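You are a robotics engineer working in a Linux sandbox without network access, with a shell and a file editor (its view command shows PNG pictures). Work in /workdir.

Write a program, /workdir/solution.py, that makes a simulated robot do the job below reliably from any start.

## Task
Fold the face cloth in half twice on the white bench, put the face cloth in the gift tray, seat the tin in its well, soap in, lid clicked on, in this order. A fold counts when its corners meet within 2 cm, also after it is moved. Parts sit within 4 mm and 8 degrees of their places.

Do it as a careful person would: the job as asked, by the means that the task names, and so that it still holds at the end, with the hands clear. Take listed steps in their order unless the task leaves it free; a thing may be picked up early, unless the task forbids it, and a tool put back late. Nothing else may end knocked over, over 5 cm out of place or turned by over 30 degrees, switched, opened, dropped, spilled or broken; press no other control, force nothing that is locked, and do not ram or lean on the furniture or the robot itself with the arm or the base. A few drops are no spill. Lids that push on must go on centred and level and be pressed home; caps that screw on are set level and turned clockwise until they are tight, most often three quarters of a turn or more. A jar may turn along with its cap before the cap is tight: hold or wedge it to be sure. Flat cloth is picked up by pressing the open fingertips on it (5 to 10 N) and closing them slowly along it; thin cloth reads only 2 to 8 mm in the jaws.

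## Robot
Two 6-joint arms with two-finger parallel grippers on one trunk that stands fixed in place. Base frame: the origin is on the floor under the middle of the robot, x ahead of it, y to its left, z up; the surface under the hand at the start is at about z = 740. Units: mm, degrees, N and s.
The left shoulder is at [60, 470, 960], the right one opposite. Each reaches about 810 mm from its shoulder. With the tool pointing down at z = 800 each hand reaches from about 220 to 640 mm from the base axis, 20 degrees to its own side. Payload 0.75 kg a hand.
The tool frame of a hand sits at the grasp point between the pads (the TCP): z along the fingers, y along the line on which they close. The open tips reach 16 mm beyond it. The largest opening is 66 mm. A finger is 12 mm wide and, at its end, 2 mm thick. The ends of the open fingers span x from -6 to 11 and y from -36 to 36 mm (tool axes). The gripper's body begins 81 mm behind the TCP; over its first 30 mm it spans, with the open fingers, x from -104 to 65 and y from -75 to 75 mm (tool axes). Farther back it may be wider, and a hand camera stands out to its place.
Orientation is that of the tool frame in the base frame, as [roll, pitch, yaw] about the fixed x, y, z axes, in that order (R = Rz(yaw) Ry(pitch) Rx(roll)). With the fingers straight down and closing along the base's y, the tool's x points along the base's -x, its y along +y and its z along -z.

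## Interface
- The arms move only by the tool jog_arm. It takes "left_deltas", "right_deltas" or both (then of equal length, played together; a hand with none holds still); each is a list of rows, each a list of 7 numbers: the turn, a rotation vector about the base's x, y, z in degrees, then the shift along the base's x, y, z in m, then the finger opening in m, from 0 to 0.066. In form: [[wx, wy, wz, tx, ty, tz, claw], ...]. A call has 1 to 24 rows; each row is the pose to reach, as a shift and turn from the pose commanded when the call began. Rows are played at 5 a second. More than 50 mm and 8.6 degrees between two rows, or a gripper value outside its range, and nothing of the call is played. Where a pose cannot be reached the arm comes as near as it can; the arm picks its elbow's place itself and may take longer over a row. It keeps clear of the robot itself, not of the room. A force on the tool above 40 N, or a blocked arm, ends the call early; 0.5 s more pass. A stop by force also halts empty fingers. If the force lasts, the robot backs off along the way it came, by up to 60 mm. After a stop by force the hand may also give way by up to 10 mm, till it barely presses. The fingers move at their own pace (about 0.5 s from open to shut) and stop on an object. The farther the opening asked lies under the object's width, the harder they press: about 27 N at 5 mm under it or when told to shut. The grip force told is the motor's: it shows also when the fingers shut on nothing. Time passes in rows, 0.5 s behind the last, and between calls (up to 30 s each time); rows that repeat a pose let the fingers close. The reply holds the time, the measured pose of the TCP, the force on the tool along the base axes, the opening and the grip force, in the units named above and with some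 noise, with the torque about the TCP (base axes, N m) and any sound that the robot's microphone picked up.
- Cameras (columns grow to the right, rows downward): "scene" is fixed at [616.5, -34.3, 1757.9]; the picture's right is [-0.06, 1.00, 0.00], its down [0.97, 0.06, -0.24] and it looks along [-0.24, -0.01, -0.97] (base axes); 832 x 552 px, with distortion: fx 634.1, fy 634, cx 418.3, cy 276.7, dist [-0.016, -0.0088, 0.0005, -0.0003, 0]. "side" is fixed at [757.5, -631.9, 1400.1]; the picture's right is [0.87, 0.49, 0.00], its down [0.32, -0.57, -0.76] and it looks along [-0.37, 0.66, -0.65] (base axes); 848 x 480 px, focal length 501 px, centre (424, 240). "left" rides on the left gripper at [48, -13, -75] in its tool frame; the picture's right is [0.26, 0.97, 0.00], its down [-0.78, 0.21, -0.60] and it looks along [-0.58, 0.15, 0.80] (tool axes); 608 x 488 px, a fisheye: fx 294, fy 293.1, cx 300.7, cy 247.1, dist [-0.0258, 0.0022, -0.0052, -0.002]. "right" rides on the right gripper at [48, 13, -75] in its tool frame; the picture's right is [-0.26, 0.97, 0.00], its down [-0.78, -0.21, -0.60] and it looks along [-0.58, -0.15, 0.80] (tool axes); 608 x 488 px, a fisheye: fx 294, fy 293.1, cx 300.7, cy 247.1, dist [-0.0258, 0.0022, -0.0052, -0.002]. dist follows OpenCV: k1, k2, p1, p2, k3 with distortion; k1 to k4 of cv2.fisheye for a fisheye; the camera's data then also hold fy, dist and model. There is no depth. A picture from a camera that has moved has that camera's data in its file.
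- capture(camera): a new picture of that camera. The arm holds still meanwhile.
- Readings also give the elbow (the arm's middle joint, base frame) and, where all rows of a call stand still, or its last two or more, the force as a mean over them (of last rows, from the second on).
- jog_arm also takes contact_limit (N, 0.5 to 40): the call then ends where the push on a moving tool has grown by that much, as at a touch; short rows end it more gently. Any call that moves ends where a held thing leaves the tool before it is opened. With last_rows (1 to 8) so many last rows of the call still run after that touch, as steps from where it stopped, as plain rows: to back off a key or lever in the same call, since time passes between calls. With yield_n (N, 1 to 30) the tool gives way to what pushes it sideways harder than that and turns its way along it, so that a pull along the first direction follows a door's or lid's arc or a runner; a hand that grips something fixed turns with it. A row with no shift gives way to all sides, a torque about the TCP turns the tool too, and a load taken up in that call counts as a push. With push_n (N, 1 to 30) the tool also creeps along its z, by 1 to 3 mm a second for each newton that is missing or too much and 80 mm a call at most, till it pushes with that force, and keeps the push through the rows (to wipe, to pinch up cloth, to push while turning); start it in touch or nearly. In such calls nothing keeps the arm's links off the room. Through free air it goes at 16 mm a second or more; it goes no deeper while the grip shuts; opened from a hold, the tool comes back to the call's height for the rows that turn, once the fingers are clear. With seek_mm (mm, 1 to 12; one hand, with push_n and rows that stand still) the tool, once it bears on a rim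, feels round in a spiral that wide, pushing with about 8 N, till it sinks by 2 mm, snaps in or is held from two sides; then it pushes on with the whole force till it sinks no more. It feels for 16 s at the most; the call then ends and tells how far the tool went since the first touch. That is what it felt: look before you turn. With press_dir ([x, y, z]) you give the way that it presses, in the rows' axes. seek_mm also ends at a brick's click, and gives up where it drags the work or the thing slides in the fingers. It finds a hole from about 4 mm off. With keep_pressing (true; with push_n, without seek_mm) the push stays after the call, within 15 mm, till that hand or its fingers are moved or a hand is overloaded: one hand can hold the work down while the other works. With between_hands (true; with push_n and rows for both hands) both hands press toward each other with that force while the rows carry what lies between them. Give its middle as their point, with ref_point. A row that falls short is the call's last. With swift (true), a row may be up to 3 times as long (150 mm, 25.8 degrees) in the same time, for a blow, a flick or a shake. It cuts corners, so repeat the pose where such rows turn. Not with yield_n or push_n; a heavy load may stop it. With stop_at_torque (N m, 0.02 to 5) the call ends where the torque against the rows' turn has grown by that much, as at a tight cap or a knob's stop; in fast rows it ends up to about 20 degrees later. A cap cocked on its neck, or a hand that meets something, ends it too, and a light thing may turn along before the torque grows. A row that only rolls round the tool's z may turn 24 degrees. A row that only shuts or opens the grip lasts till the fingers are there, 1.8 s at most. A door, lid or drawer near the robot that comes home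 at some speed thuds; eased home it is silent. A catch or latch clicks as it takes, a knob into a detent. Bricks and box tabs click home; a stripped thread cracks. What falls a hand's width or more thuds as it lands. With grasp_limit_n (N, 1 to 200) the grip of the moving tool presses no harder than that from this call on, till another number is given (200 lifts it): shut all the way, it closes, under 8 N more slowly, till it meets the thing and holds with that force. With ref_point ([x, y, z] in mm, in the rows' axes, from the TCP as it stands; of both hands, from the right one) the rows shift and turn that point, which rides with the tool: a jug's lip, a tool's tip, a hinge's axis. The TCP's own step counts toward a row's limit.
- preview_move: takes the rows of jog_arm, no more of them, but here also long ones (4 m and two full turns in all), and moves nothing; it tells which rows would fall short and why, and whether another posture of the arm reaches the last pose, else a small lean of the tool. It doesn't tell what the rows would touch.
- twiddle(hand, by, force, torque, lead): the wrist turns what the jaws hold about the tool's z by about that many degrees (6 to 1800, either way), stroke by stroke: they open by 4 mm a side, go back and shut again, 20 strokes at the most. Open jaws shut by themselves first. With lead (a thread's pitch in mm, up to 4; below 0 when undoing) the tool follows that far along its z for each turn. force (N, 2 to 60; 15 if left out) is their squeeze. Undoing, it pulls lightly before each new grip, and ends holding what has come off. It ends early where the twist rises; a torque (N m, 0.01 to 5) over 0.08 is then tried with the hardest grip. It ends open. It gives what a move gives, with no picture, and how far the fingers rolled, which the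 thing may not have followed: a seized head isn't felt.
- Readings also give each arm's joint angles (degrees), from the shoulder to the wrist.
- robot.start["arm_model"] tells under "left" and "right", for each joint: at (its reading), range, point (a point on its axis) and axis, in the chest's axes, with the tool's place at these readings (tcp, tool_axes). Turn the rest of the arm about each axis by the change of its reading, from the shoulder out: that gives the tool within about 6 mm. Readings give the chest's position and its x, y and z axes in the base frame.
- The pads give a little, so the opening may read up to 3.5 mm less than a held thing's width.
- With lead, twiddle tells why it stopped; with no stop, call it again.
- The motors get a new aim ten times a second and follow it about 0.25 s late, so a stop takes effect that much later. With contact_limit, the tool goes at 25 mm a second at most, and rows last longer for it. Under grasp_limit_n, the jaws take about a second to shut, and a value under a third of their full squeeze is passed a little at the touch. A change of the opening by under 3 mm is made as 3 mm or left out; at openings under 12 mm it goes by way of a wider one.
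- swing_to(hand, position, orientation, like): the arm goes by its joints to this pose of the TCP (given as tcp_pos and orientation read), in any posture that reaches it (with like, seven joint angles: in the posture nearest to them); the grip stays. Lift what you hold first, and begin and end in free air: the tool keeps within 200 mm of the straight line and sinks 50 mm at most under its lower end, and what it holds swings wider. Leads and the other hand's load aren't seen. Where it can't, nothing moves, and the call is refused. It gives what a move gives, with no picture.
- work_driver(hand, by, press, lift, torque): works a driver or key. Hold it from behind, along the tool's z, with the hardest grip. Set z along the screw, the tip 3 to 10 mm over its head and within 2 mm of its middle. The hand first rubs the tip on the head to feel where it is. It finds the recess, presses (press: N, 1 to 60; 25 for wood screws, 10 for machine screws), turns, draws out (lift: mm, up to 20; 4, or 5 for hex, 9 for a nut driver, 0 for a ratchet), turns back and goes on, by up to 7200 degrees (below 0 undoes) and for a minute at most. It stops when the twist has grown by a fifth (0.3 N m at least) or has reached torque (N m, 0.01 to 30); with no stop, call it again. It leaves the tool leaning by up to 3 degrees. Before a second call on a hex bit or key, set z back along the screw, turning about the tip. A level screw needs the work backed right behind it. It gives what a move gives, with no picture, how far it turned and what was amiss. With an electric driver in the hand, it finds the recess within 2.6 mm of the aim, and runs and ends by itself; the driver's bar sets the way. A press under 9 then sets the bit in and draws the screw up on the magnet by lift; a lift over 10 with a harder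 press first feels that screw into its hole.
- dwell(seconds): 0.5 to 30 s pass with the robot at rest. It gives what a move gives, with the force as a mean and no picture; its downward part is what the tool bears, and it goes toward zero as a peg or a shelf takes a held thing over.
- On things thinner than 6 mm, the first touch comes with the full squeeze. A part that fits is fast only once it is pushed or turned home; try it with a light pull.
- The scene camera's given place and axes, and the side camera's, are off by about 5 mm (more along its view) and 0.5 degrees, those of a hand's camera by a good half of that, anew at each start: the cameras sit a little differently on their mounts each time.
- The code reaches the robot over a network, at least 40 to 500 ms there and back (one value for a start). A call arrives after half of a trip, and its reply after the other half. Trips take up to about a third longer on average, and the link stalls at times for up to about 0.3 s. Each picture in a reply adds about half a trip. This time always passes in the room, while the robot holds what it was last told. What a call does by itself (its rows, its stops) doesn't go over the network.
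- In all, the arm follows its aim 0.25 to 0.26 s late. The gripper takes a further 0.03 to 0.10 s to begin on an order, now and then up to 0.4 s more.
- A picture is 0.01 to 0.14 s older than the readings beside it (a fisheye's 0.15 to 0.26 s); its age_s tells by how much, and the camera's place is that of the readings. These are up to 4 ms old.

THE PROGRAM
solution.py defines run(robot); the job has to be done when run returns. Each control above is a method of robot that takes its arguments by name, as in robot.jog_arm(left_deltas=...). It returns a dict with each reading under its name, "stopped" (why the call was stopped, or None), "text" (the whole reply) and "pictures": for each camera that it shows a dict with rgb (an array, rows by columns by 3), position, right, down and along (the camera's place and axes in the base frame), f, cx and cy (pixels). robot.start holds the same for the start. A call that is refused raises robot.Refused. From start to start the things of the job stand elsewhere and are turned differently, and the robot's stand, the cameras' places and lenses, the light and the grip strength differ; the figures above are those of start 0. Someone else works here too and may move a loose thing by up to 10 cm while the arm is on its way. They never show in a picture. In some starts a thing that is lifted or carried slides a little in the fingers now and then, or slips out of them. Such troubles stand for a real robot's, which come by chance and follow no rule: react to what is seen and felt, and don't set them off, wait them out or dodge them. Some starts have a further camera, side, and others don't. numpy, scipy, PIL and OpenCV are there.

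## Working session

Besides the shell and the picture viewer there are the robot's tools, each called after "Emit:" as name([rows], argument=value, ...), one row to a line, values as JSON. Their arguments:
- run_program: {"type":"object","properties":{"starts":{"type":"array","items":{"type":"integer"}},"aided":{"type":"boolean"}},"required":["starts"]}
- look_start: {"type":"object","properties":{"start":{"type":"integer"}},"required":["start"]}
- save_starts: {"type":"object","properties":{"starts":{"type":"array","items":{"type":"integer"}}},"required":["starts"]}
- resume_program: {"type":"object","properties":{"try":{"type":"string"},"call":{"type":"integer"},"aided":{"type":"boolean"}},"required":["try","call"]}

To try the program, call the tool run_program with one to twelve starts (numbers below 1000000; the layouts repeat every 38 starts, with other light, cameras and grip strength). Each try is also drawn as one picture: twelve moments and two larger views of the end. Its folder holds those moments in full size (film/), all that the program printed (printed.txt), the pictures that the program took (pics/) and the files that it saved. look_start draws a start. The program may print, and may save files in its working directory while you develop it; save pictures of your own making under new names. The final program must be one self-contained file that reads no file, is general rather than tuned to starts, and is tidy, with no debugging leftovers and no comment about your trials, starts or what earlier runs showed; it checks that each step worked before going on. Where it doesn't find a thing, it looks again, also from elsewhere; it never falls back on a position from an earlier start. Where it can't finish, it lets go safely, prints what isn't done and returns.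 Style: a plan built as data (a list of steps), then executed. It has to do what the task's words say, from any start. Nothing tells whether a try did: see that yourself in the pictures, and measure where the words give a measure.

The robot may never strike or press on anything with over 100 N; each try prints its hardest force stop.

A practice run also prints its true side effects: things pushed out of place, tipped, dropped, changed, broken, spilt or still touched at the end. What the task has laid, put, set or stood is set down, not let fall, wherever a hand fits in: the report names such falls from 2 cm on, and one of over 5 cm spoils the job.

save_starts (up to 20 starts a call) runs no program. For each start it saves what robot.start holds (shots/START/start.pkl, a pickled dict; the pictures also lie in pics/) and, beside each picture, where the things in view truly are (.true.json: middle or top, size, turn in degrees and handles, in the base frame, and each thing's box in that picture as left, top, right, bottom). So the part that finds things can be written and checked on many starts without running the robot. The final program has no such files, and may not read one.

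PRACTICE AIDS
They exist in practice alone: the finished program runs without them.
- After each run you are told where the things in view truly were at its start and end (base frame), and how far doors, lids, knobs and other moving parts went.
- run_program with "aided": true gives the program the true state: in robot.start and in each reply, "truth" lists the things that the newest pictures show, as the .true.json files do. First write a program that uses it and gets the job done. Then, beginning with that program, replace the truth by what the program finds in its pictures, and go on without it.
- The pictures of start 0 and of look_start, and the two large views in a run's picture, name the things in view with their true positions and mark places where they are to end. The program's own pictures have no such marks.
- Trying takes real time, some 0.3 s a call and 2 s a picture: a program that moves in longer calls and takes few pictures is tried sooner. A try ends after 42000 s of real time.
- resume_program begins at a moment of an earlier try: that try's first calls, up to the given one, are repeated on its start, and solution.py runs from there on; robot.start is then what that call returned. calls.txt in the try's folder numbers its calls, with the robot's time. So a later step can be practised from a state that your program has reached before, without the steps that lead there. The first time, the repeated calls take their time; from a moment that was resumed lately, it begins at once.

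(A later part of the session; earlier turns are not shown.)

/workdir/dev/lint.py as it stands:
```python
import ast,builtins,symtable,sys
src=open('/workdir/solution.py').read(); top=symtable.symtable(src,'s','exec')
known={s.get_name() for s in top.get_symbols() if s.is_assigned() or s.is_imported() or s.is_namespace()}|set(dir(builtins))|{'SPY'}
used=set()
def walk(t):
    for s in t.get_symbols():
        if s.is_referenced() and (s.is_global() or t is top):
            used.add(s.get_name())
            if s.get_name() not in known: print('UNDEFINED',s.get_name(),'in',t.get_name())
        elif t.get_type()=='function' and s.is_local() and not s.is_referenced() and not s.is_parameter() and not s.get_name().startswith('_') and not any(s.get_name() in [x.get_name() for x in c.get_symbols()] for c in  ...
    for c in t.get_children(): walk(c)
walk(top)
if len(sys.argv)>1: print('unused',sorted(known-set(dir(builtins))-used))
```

View /workdir/dev/img/a.png

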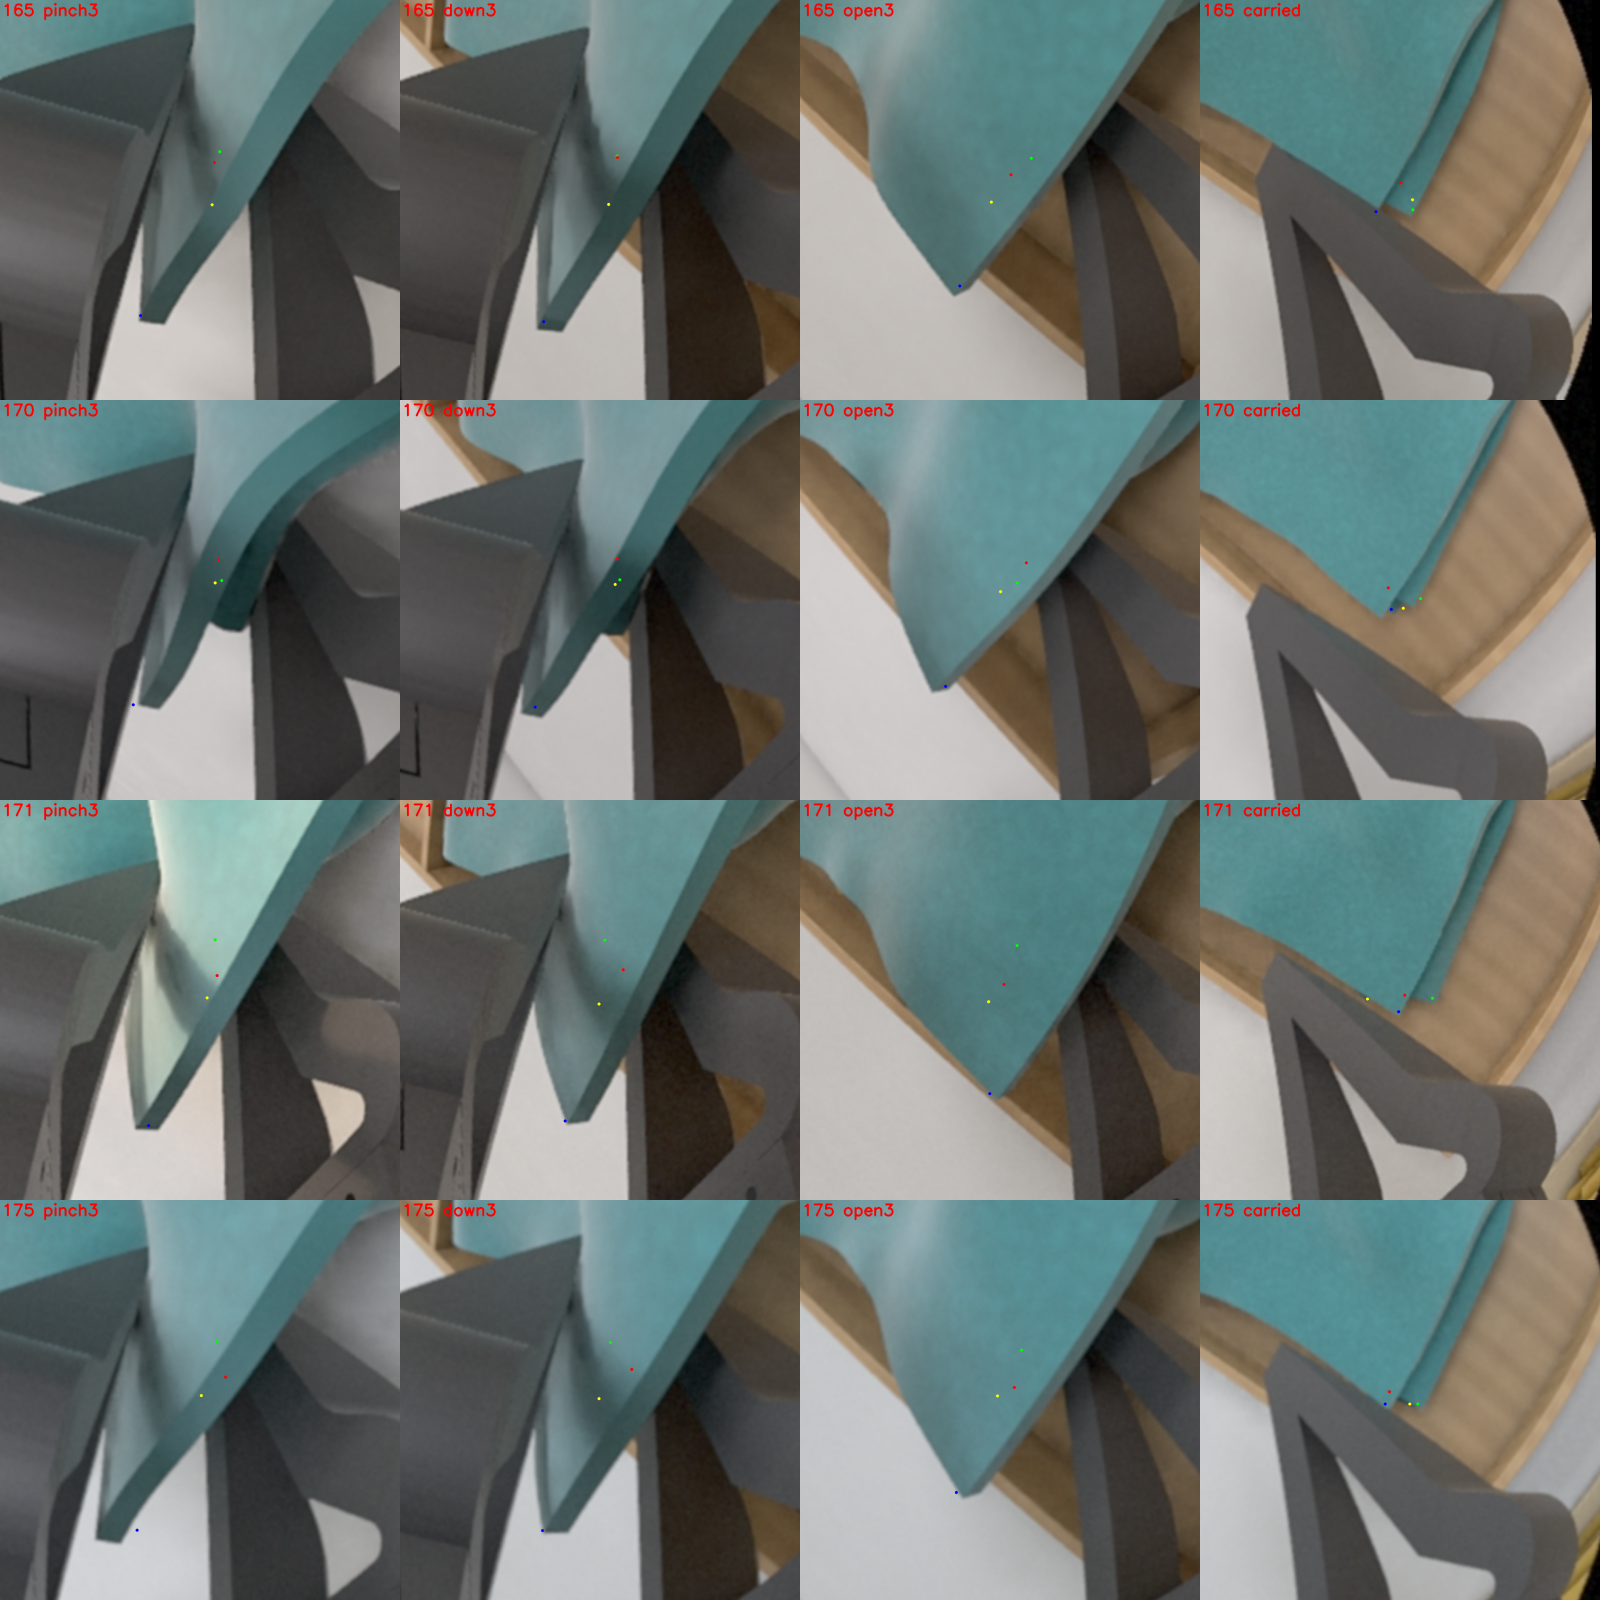

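```bash
cd /workdir; cat dev/rbuild2.sh dev/resume2.py; for s in 152 153 154 155 156 157 158 159 160 161 162 163; do grep -B8 '## fold2' runs/041_start$s/out.txt | grep -E '^[0-9]+ ' | tail -3 | cut -c1-30 | tr '\n' '|'; echo $s; done; sed -n 74,78p runs/041_start156/calls.txt
```

```text
#!/bin/bash
# rbuild2.sh xN RUN_startA:call ... : build for resume_program from log.pkl alone
cd /workdir; x=$1; shift
python3 - "$@" > /tmp/states.py <<'PY'
import sys,zlib,base64,pickle,numpy as np
class U(pickle.Unpickler):
    def find_class(s,m,n):
        try: return super().find_class(m,n)
        except Exception: return lambda *a:a
out=[]
for a in sys.argv[1:]:
    run,n=a.split(':'); d=U(open('runs/%s/log.pkl'%run,'rb')).load(); r=d['log'][int(n)-1][2]; T={}
    for e in [d['start']]+[e[2] for e in d['log']]:
        tr=e.get('truth'); tr=tr['things'] if isinstance(tr,dict) else tr
        for t in tr or []:
            if 'centre' in t or t['name']=='white bench': T[t['name']]=t
    W=np.eye(4); W[:2,3]=d['tray'][:2,3]-np.array(T['gift tray']['centre'][:2]); near=T['white bench'].get('top',T['white bench'].get('centre'))[0]-400
    out.append(dict(run=run,time=r['time'],tcp=r['left_tcp_pos'],cal=d['cal'],fixed=d['fixed'],tray=d['tray'],near_edge=near,W=W,truth=T,start=d['start']))
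    print(run,near,W[:2,3],file=sys.stderr)
print("import zlib,base64\nSTATES=pickle.loads(zlib.decompress(base64.b64decode(%r)))"%base64.b64encode(zlib.compress(pickle.dumps(out))).decode())
PY
cat src/[a-y]_*.py dev/hooks.py /tmp/states.py dev/resume2.py dev/$x.py > solution.py
python3 -m py_compile solution.py && python3 dev/lint.py && wc -l solution.py
# ---- resume support without pictures
def run(robot):
    global SPY
    t=robot.start['time']; tcp=np.array(robot.start['left_tcp_pos'])
    S=min(STATES,key=lambda s:abs(s['time']-t)+np.abs(tcp-s['tcp']).sum()); print(S['run'],'dt %.1f'%(t-S['time']),np.abs(tcp-S['tcp']).max().round(1),end=' ')
    SPY=Spy(robot); SPY.truth={**S['truth'],**SPY.truth}; SPY.W=S['W']; SPY.extra={}; now=robot.start
    pics={c:robot.capture(camera=c)['pictures'][c]['rgb'] for c in S['start']['pictures']}
    SPY.start={**S['start'],'pictures':{c:{**p,'rgb':pics[c]} for c,p in S['start']['pictures'].items()}}
    job=SPY.job=Job(SPY); rig=job.rig; job.tray,job.near_edge,rig.fixed=S['tray'],S['near_edge'],S['fixed']
    for h,a in rig.arms.items():
        a.offsets,a.shift,a.mount=S['cal'][h]; a.read(now); a.opening=float(np.clip(a.width,0,OPEN))
    try: experiment(job)
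    except Exception: builtins.print(traceback.format_exc().split('\n')[-2][-200:]); note(traceback.format_exc())
    finally:
        for e in SPY.log:
            for p in e[2].get('pictures', {}).values(): p.pop('rgb', None)
        cal = {h: (a.offsets, a.shift, a.mount) for h, a in job.rig.arms.items()}
        pickle.dump(dict(start=S['start'], log=SPY.log, cal=cal, fixed=job.rig.fixed, tray=job.tray, extra=SPY.extra, source=S['run']), open('log.pkl', 'wb'))
59 jog_arm t 125.5  l n13 [345|60 capture scene|61 capture scene|152
67 jog_arm t 110.2  l n14 [333|68 capture scene|69 capture scene|153
64 jog_arm t 101.5  l n13 [340|65 capture scene|66 capture scene|154
56 jog_arm t 96.1  l n13 [337.|57 capture scene|58 capture scene|155
61 jog_arm t 105.7  l n13 [340|62 capture scene|63 capture scene|156
68 jog_arm t 121.9  l n13 [334|69 capture scene|70 capture scene|157
62 jog_arm t 115.5  l n13 [343|63 capture scene|64 capture scene|158
60 jog_arm t 98.4  l n14 [342.|61 capture scene|62 capture scene|159
66 jog_arm t 100.3  l n13 [343|67 capture scene|68 capture scene|160
60 jog_arm t 112.9  l n13 [345|61 capture scene|62 capture scene|161
62 jog_arm t 110.1  l n13 [344|63 capture scene|64 capture scene|162
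67 jog_arm t 99.2  l n13 [340.|68 capture scene|69 capture scene|163
74 136.6 s jog_arm
75 136.8 s capture
76 142.2 s jog_arm
77 144.3 s jog_arm
78 146.7 s jog_arm
```

```bash
cd /workdir && ls && ls dev | head -200 && cat dev/build.sh && cat dev/rbuild2.sh && wc -l src/*
```

```text
__pycache__
dev
pics
runs
shots
solution.py
src
start0
an1.py
an2.py
build.sh
camerr.py
e1.py
e2.py
e3.py
e4.py
f1.py
fing.py
fing2.py
g_fold_014.py
g_fold_025.py
g_fold_026.py
g_fold_028.py
g_fold_029.py
g_fold_030.py
g_fold_032.py
g_fold_033.py
g_fold_034.py
g_fold_041.py
g_fold_old.py
geo.py
h_pack_021.py
h_pack_034.py
hooks.py
img
kin.py
layouts.txt
ld.py
lib0.py
lint.py
m10.py
m11.py
m4.py
m5.py
m6.py
m7.py
m8.py
m9.py
mkstate.py
mock.py
mont.py
ov.py
pm.py
pm2.py
pm3.py
poseerr.pkl
rbuild.sh
rbuild2.sh
resume.py
resume2.py
sheet.py
states_034.pkl
t1.py
t10.py
t11.py
t12.py
t13.py
t14.py
t15.py
t16.py
t17.py
t18.py
t19.py
t2.py
t20.py
t21.py
t22.py
t23.py
t24.py
t25.py
t26.py
t27.py
t28.py
t29.py
t3.py
t30.py
t31.py
t32.py
t33.py
t4.py
t40.py
t41.py
t42.py
t43.py
t44.py
t45.py
t5.py
t50.py
t51.py
t52.py
t53.py
t54.py
t55.py
t56.py
t57.py
t58.py
t59.py
t6.py
t60.py
t61.py
t62.py
t63.py
t64.py
t65.py
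t66.py
t67.py
t68.py
t69.py
t7.py
t70.py
t71.py
t72.py
t73.py
t74.py
t75.py
t76.py
t77.py
t78.py
t79.py
t8.py
t80.py
t81.py
t82.py
t83.py
t84.py
t85.py
t86.py
t87.py
t9.py
tab.py
tray1.py
x1.py
x10.py
x11.py
x12.py
x13.py
x14.py
x15.py
x16.py
x17.py
x18.py
x19.py
x2.py
x20.py
x21.py
x22.py
x23.py
x3.py
x4.py
x5.py
x6.py
x7.py
x8.py
x9.py
zoom.py
#!/bin/bash
# build.sh [experiment]  -> solution.py
cd /workdir
if [ -n "$1" ]; then cat src/[a-y]_*.py dev/hooks.py dev/$1.py > solution.py; else cat src/[a-y]_*.py | grep -vE '^\s*(probe|note)\(' > solution.py; fi
python3 -m py_compile solution.py && python3 dev/lint.py && wc -l solution.py
#!/bin/bash
# rbuild2.sh xN RUN_startA:call ... : build for resume_program from log.pkl alone
cd /workdir; x=$1; shift
python3 - "$@" > /tmp/states.py <<'PY'
import sys,zlib,base64,pickle,numpy as np
class U(pickle.Unpickler):
    def find_class(s,m,n):
        try: return super().find_class(m,n)
        except Exception: return lambda *a:a
out=[]
for a in sys.argv[1:]:
    run,n=a.split(':'); d=U(open('runs/%s/log.pkl'%run,'rb')).load(); r=d['log'][int(n)-1][2]; T={}
    for e in [d['start']]+[e[2] for e in d['log']]:
        tr=e.get('truth'); tr=tr['things'] if isinstance(tr,dict) else tr
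        for t in tr or []:
            if 'centre' in t or t['name']=='white bench': T[t['name']]=t
    W=np.eye(4); W[:2,3]=d['tray'][:2,3]-np.array(T['gift tray']['centre'][:2]); near=T['white bench'].get('top',T['white bench'].get('centre'))[0]-400
    out.append(dict(run=run,time=r['time'],tcp=r['left_tcp_pos'],cal=d['cal'],fixed=d['fixed'],tray=d['tray'],near_edge=near,W=W,truth=T,start=d['start']))
    print(run,near,W[:2,3],file=sys.stderr)
print("import zlib,base64\nSTATES=pickle.loads(zlib.decompress(base64.b64decode(%r)))"%base64.b64encode(zlib.compress(pickle.dumps(out))).decode())
PY
cat src/[a-y]_*.py dev/hooks.py /tmp/states.py dev/resume2.py dev/$x.py > solution.py
python3 -m py_compile solution.py && python3 dev/lint.py && wc -l solution.py
  115 src/a_base.py
  275 src/b_view.py
  121 src/c_parts.py
   85 src/d_cloth.py
  259 src/e_arm.py
  160 src/f_cal.py
  292 src/g_fold.py
  349 src/h_pack.py
   50 src/y_plan.py
 1706 total
```

```bash
cd /workdir && cat src/g_fold.py
```

```text
# ---------------------------------------------------------------- folding the cloth

CLOTH = 302.0         # side of the square
LAYER = 4.5           # thickness, lying
PINCHED_LAYER = 3.1   # thickness, in the jaws

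# A hem is pinched with the outer finger this far outside it. It unrolls forward when it is let go, so the fingers
# stop short of the goal. The inner layers gain length in the second fold, which the shifts aside allow for.
Fold = namedtuple("Fold", "layers opening outside roll push short aside height release")
FIRST = Fold(layers=1, opening=40, outside=7, roll=3, push=6, short=35, aside=10, height=14, release=26)
SECOND = Fold(layers=2, opening=50, outside=8, roll=6, push=7, short=29, aside=-8, height=22, release=30)
ARC = ((136, 94), (96, 87), (60, 68), (32, 41), (12, 16), (0, 0))   # how far short of its goal and above it a hem travels


def lies_as(outline, length, breadth):
    """Whether the outline is about that of a rectangle of this size."""
    sides = sorted(cv2.minAreaRect(outline[:, :2].astype(np.float32))[1], reverse=True)
    note("size", sides, area_of(outline) / (length * breadth))
    return np.all(np.abs(np.subtract(sides, (length, breadth)) - 5) < 28) and area_of(outline) > 0.8 * length * breadth


def survey_cloth(job, folds):
    """The outline of the cloth, which has to lie as after so many folds."""
    outline = job.search("cloth", lambda view: cloth_outline(view, (3.0, 6.0, 10.0)[folds]))
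    if not lies_as(outline, CLOTH / 2 ** (folds // 2), CLOTH / 2 ** ((folds + 1) // 2)):
        raise Trouble("the cloth does not lie %s" % ("spread out", "folded once", "folded twice")[folds])
    return outline


def check_unmoved(job, outline):
    """Whatever the hands leave in sight of the cloth has to be within its outline."""
    now = cloth_outline(job.rig.look("scene"), outline[0, 2] - BENCH)
    polygon = outline[:, :2].astype(np.float32)
    beyond = [] if now is None else [-cv2.pointPolygonTest(polygon, tuple(point), True) for point in now[::4, :2].tolist()]
    note("unmoved", len(beyond), np.sort(beyond)[-8:])
    if np.sum(np.greater(beyond, 7)) > 6:
        raise Trouble("the cloth has moved")


def check_hold(job, hands, layers):
    if any(job.rig.arms[hand].width < 0.62 * PINCHED_LAYER * layers for hand in hands):
        raise Trouble("the fingers do not hold all of the cloth")


def edge_point(outline, point, outward):
    """Where the outline ends in that direction, on the line through the point."""
    band = outline[np.abs((outline - point) @ np.cross(UP, outward)) < 6]
    return level(point + outward * np.max((band - point) @ outward), BENCH) if len(band) else level(point, BENCH)


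def folding_site(scene, outline):
    """The place of the cloth's far left corner for folding: close to the left shoulder and clear of the other things."""
    near_edge, right_edge = bench_edges(scene, outline)
    things = clutter(scene)
    things = things[(things[:, 0] > near_edge + 20) & (things[:, 1] > outline[:, 1].mean())]
    site = np.array([max(near_edge + 148, 425), max(right_edge + 322, 50), BENCH])
    while site[1] > right_edge + 309 and np.sum(np.all((things - site)[:, :2] < 45, 1)) >= 4:
        site[1] -= 4
    return site


def pinch(job, outline, grips, fold):
    """Lowers the open fingers onto the cloth, presses and closes them along it."""
    rig = job.rig
    rig.go({hand: [moved(pose, UP * (LAYER * fold.layers + 16))] for hand, pose in grips.items()},
           within=2, opening=fold.opening, hold=1)
    check_unmoved(job, outline)
    for hand, pose in grips.items():
        arm, press = rig.arms[hand], dict(push_n=fold.push, press_dir=[0, 0, -1])
        rig.follow({hand: [moved(arm.pose, UP * (pose[2, 3] + fold.layers - arm.pose[2, 3]))]}, step=6)
        for _ in range(4):
            height = arm.pose[2, 3]
            rig.grip([hand], fold.opening, 3, **press)
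            if height - arm.pose[2, 3] < 2 and arm.force[2] > fold.push - 1:
                break
        closing = [[0.0] * 6 + [share * fold.opening / 1000] for share in (1, 0.8, 0.6, 0.4, 0)]
        rig.jog({hand: closing}, grasp_limit_n=200, **press)


def fold_away(job):
    """The first fold: both hands take the near corners, draw the cloth within reach and lay them on the far ones."""
    rig = job.rig
    outline = survey_cloth(job, 0)
    corners, site = corners_of(outline), folding_site(job.scene, outline)
    job.free_spot = site + (-60, -70, 0)
    across = unit(corners[0] - corners[1])
    ahead, grips = np.cross(across, UP), {}
    for hand, corner in zip(HANDS, corners):
        point = edge_point(outline, corner - SIDE[hand] * across * 20, -ahead) + ahead * (FIRST.opening / 2 - FIRST.outside)
        grips[hand] = reaching(rig.arms[hand], point, azimuth_of(ahead) - 90 * SIDE[hand], 10, SIDE[hand] * FIRST.roll)
    rig.follow({hand: [moved(grips[hand], UP * 110)] for hand in HANDS}, opening=FIRST.opening)
    pinch(job, outline, grips, FIRST)
    taut_span = (rig.left.tips - rig.right.tips) @ across + 10
    aside = ((rig.left.tips + rig.right.tips) / 2 - corners[:2].mean(0)) @ across + FIRST.aside
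    job.way_down = {hand: [moved(grips[hand], UP * 8)] for hand in HANDS}
    rig.follow({hand: [moved(grips[hand], UP * 45)] for hand in HANDS}, step=15)
    probe(job, "lift1")
    check_hold(job, HANDS, 1)

    def hem(middles, azimuth):
        return {hand: [reaching(rig.arms[hand], middle + heading(azimuth + 90 * SIDE[hand]) * taut_span / 2,
                                azimuth - 90 * SIDE[hand], 10) for middle in middles] for hand in HANDS}

    job.way_down = hem([site + (-back - FIRST.short, -CLOTH / 2, height + FIRST.height) for back, height in ARC], 0)
    rig.follow(hem([site + (-169, -CLOTH / 2, 30), site + (-204, -CLOTH / 2, 125)], 0), step=20, hold=1)
    drawn = cloth_outline(rig.look("scene"))
    if drawn is None:
        raise Trouble("the cloth is out of sight")
    far = dict(zip(HANDS, corners_of(drawn, 0)[:1:-1]))
    across = unit(far["left"] - far["right"])
    ahead = np.cross(across, UP)
    goal = level((far["left"] + far["right"]) / 2, BENCH + FIRST.height) - ahead * FIRST.short + across * aside
    probe(job, "drag", (np.array([far["right"], far["left"]]), site))
    lay_hem(job, hem([goal - ahead * back + UP * height for back, height in ARC], azimuth_of(ahead)), far, ahead)


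def lay_hem(job, arcs, far, ahead):
    """Takes the hem along its arcs, follows the far corners where they slide ahead, and lets go."""
    rig, slid = job.rig, dict.fromkeys(HANDS, 0.0)
    shallow = {hand: np.interp(rig.arms[hand].width, [2.65, 2.95], [15, 0]) for hand in HANDS}   # a thin hold unrolls less

    def stations(first):
        return {hand: [moved(pose, ahead * (shallow[hand] + slid[hand])) for pose in arcs[hand][first:]] for hand in HANDS}

    job.way_down = stations(-1)
    rig.go(stations(0), step=20, hold=1)
    for _ in range(4):
        ends = {hand: cloth_end(rig.look(hand), far[hand], ahead, -SIDE[hand] * np.arange(4, 30, 2)) or 0.0 for hand in HANDS}
        note("ends", ends, shallow)
        if max(ends[hand] - slid[hand] for hand in HANDS) < 4:
            break
        slid = {hand: max(ends[hand], slid[hand]) for hand in HANDS}
        rig.go(stations(-2), step=15, hold=1)
    probe(job, "down1", slid)
    job.way_down = {}
    rig.grip(HANDS, FIRST.release)
    rig.follow({hand: [moved(stations(-1)[hand][0], ahead * 5 + UP * 25), arcs[hand][2]] for hand in HANDS}, step=20)


def fold_across(job):
    """The second fold: the right hand takes the middle of the right edge and lays it on the left one."""
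    rig, arm = job.rig, job.rig.right
    outline = survey_cloth(job, 1)
    corners = corners_of(outline)
    probe(job, "fold1", corners)
    across = unit(corners[3] - corners[2])
    ahead = np.cross(across, UP)
    point = edge_point(outline, corners[2] - ahead * 77, -across) + across * (SECOND.opening / 2 - SECOND.outside)
    grip = reaching(arm, point, azimuth_of(ahead), 0, SECOND.roll)
    rig.follow({"right": [moved(grip, UP * 90)], "left": [job.aim("left", corners[3] - across * 10, 220, -15, 25)]},
               opening=SECOND.opening)
    pinch(job, outline, {"right": grip}, SECOND)
    stagger = np.clip(np.linalg.norm(corners[3] - corners[2]) - CLOTH, 0, 14)   # the top layer hides so much of the goal
    offset = (ahead * ((arm.tips - corners[2]) @ ahead + SECOND.aside) - across * (SECOND.short + 0.7 * stagger)
              + UP * SECOND.height)
    job.way_down = {"right": [moved(grip, UP * 12)]}
    rig.follow({"right": [moved(grip, UP * 35 + across * 20)]}, step=15)
    probe(job, "lift2")
    check_hold(job, ["right"], 2)

    def hem(stations):
        return {"right": [reaching(arm, corner + offset - across * back + UP * height, azimuth_of(ahead))
                          for back, height in stations]}

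    corner, rest = level(corners[3], BENCH), ARC[-2:]
    job.way_down = hem(rest)
    rig.follow(hem(((205, 55), (175, 78)) + ARC[:-2]), step=20, hold=1)
    for _ in range(3):
        view = rig.look("left")
        corner = corner + across * (cloth_end(view, corner + UP * 3, across, np.arange(8, 30, 2)) or 0.0)
        corner = corner + ahead * (cloth_end(view, corner + UP * 6, ahead, -np.arange(6, 22, 2)) or 0.0)
        gap = corner + offset - arm.tips
        probe(job, "aim2", (corner, gap))
        if gap @ across < 4.5 and gap[2] > -15:
            break
        rig.follow(hem(rest), step=15, hold=1)
        rest = ARC[-1:]
    probe(job, "down2")
    job.way_down, job.bottom_corner = {}, corner
    rig.grip(["right"], SECOND.release)
    rig.follow(hem(((-5, 25), (40, 90))), step=20)


def cloth_is_halved(job):
    return survey_cloth(job, 1) is not None


def cloth_is_quartered(job):
    return survey_cloth(job, 2) is not None


# ---------------------------------------------------------------- carrying the cloth
#
# The open corner, where all four layers end, has a frame: x runs across its left edge into the cloth, y out over its far edge.

SCOOP_GAP = 14.5                                # height of the fingertip that pins the layers
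SCOOP_OPENINGS = np.arange(66.0, 23.0, -3.0)
CORNER_IN_TRAY = frame((COMPARTMENT_X - 68, 76, TRAY_FLOOR))
# How far in from its place and how high the corner is held, and how much flatter than it was taken, from hanging to laid.
DRAPE = ((119, 215, 22), (110, 168, 22), (83, 130, 22), (53, 92, 22), (26, 56, 22), (0, 26, 11))


def open_corner(job, outline):
    """The open corner's frame, on the bench or on the floor of the tray."""
    in_tray = over_tray(job, outline.mean(0))
    corners = corners_of(outline, azimuth_of(job.tray[:3, 1]) if in_tray else 0)
    azimuth = azimuth_of(corners[2] + corners[3] - corners[0] - corners[1])
    return frame(level(outer_corner(outline, azimuth + 45), BENCH + TRAY_FLOOR * in_tray), turn(UP * (azimuth - 90)))


def scooping(corner, inset, lean):
    """Poses in which the upper fingertip stays on the cloth while the lower one slides in under its edge."""
    rolls = -np.degrees(np.arcsin(SCOOP_GAP / (SCOOP_OPENINGS + 2)))
    return [corner @ tool_pose((59.4 + inset, -24, SCOOP_GAP), 90, lean, roll, np.add(FINGERTIPS, (0, -opening / 2, 0)))
            for opening, roll in zip(SCOOP_OPENINGS, rolls)]


def clamp_corner(job, outline, corner, inset, lean):
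    """The left hand takes all four layers by their faces, after pushing back those that overhang by the inset."""
    rig, arm, scoop = job.rig, job.rig.left, scooping(corner, inset, lean)
    inside = nudged(scoop[0], np.r_[UP * 3, corner[:3, 1] * -8], place(scoop[0], np.add(FINGERTIPS, (0, OPEN / 2, 0))))
    outside = moved(inside, corner[:3, 0] * -inset)
    rig.follow({"left": [tilted_into_reach(arm, moved(outside, UP * 110)), moved(outside, UP * 50)]},
               step=40, opening=SCOOP_OPENINGS[0], grasp_limit_n=200)
    rig.settle("left", moved(outside, UP * 21), within=2, tries=2)
    probe(job, "hover3", None)
    check_unmoved(job, outline)
    rig.follow({"left": [outside, outside, inside, scoop[0]]}, step=5, hold=1)
    for _ in range(4):
        height = arm.pose[2, 3]
        rig.press("left", 4, [arm.opening] * 3)
        if height - arm.pose[2, 3] < 1.5:
            break
    probe(job, "touch3", None)
    rig.trace("left", [moved(pose, UP * (arm.pose[2, 3] - scoop[0][2, 3])) for pose in scoop], SCOOP_OPENINGS)
    probe(job, "under3", None)
    rig.grip(["left"], 0, 3)
    probe(job, "pinch3", None)


def draping(arm, corner, inset, lean):
    """The poses that let the hanging cloth down and draw it out, until its open corner is above this frame."""
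    grip, inward = scooping(corner, inset, lean)[-1], corner[:3, :3] @ heading(-45)
    steps = [np.r_[inward * back + UP * height, -corner[:3, 1] * flatter] for back, height, flatter in DRAPE]
    return [tilted_into_reach(arm, nudged(grip, step, place(grip, FINGERTIPS))) for step in steps]


def carry_cloth(job):
    """Lifts the folded cloth by its open corner and lays it into the tray's compartment."""
    rig, arm = job.rig, job.rig.left
    outline = survey_cloth(job, 2)
    update_tray(job, job.scene)
    corner = open_corner(job, outline)
    probe(job, "fold2", corner)
    inset = np.clip(place(inverse(corner), job.bottom_corner)[0] - 4.5, 0, 16)   # the bottom layer may end short of the others
    lean = arm.least_lean(lambda lean: [moved(scooping(each, inset, lean)[end], UP * 30)
                                        for each in (corner, job.tray @ CORNER_IN_TRAY) for end in (0, -1)])
    clamp_corner(job, outline, corner, inset, lean)
    way_back = draping(arm, corner, inset, lean)
    job.way_down = {"left": way_back[-1:]}
    rig.follow({"left": way_back[:-3:-1]}, step=15, hold=1)
    probe(job, "lift3", corner)
    check_hold(job, ["left"], 4)
    job.way_down = {"left": way_back}
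    rig.follow({"left": way_back[-3::-1]}, step=18, hold=3)
    probe(job, "hang3", corner)
    for _ in range(4):
        corner = job.tray @ CORNER_IN_TRAY
        path = draping(arm, corner, inset, lean)
        rig.follow({"left": [arm.raised_to(path[0][2, 3]), path[0]]}, step=22, hold=2)
        if update_tray(job, rig.look("scene")) < 8:
            break
    else:
        raise Trouble("the tray does not stay in place")
    job.way_down = {"left": path[-1:]}
    rig.follow({"left": path[1:]}, step=15, hold=2)
    probe(job, "down3", corner)
    job.way_down = {}
    rig.grip(["left"], OPEN, 3)
    probe(job, "open3", corner)
    rig.follow({"left": [moved(arm.pose, UP * 30 - corner[:3, 0] * 15), tilted_into_reach(arm, moved(arm.pose, UP * 100))]}, step=15)
    probe(job, "carried", corner)


def cloth_is_in_tray(job):
    outline = survey_cloth(job, 2)
    update_tray(job, job.scene)
    spread = np.abs(place(inverse(job.tray), outline)[:, :2] - (COMPARTMENT_X, 0)).max(0)
    note("in tray", spread)
    return np.all(spread < (DIVIDER_X - COMPARTMENT_X + 3, TRAY_HALF[1] - 3))
```

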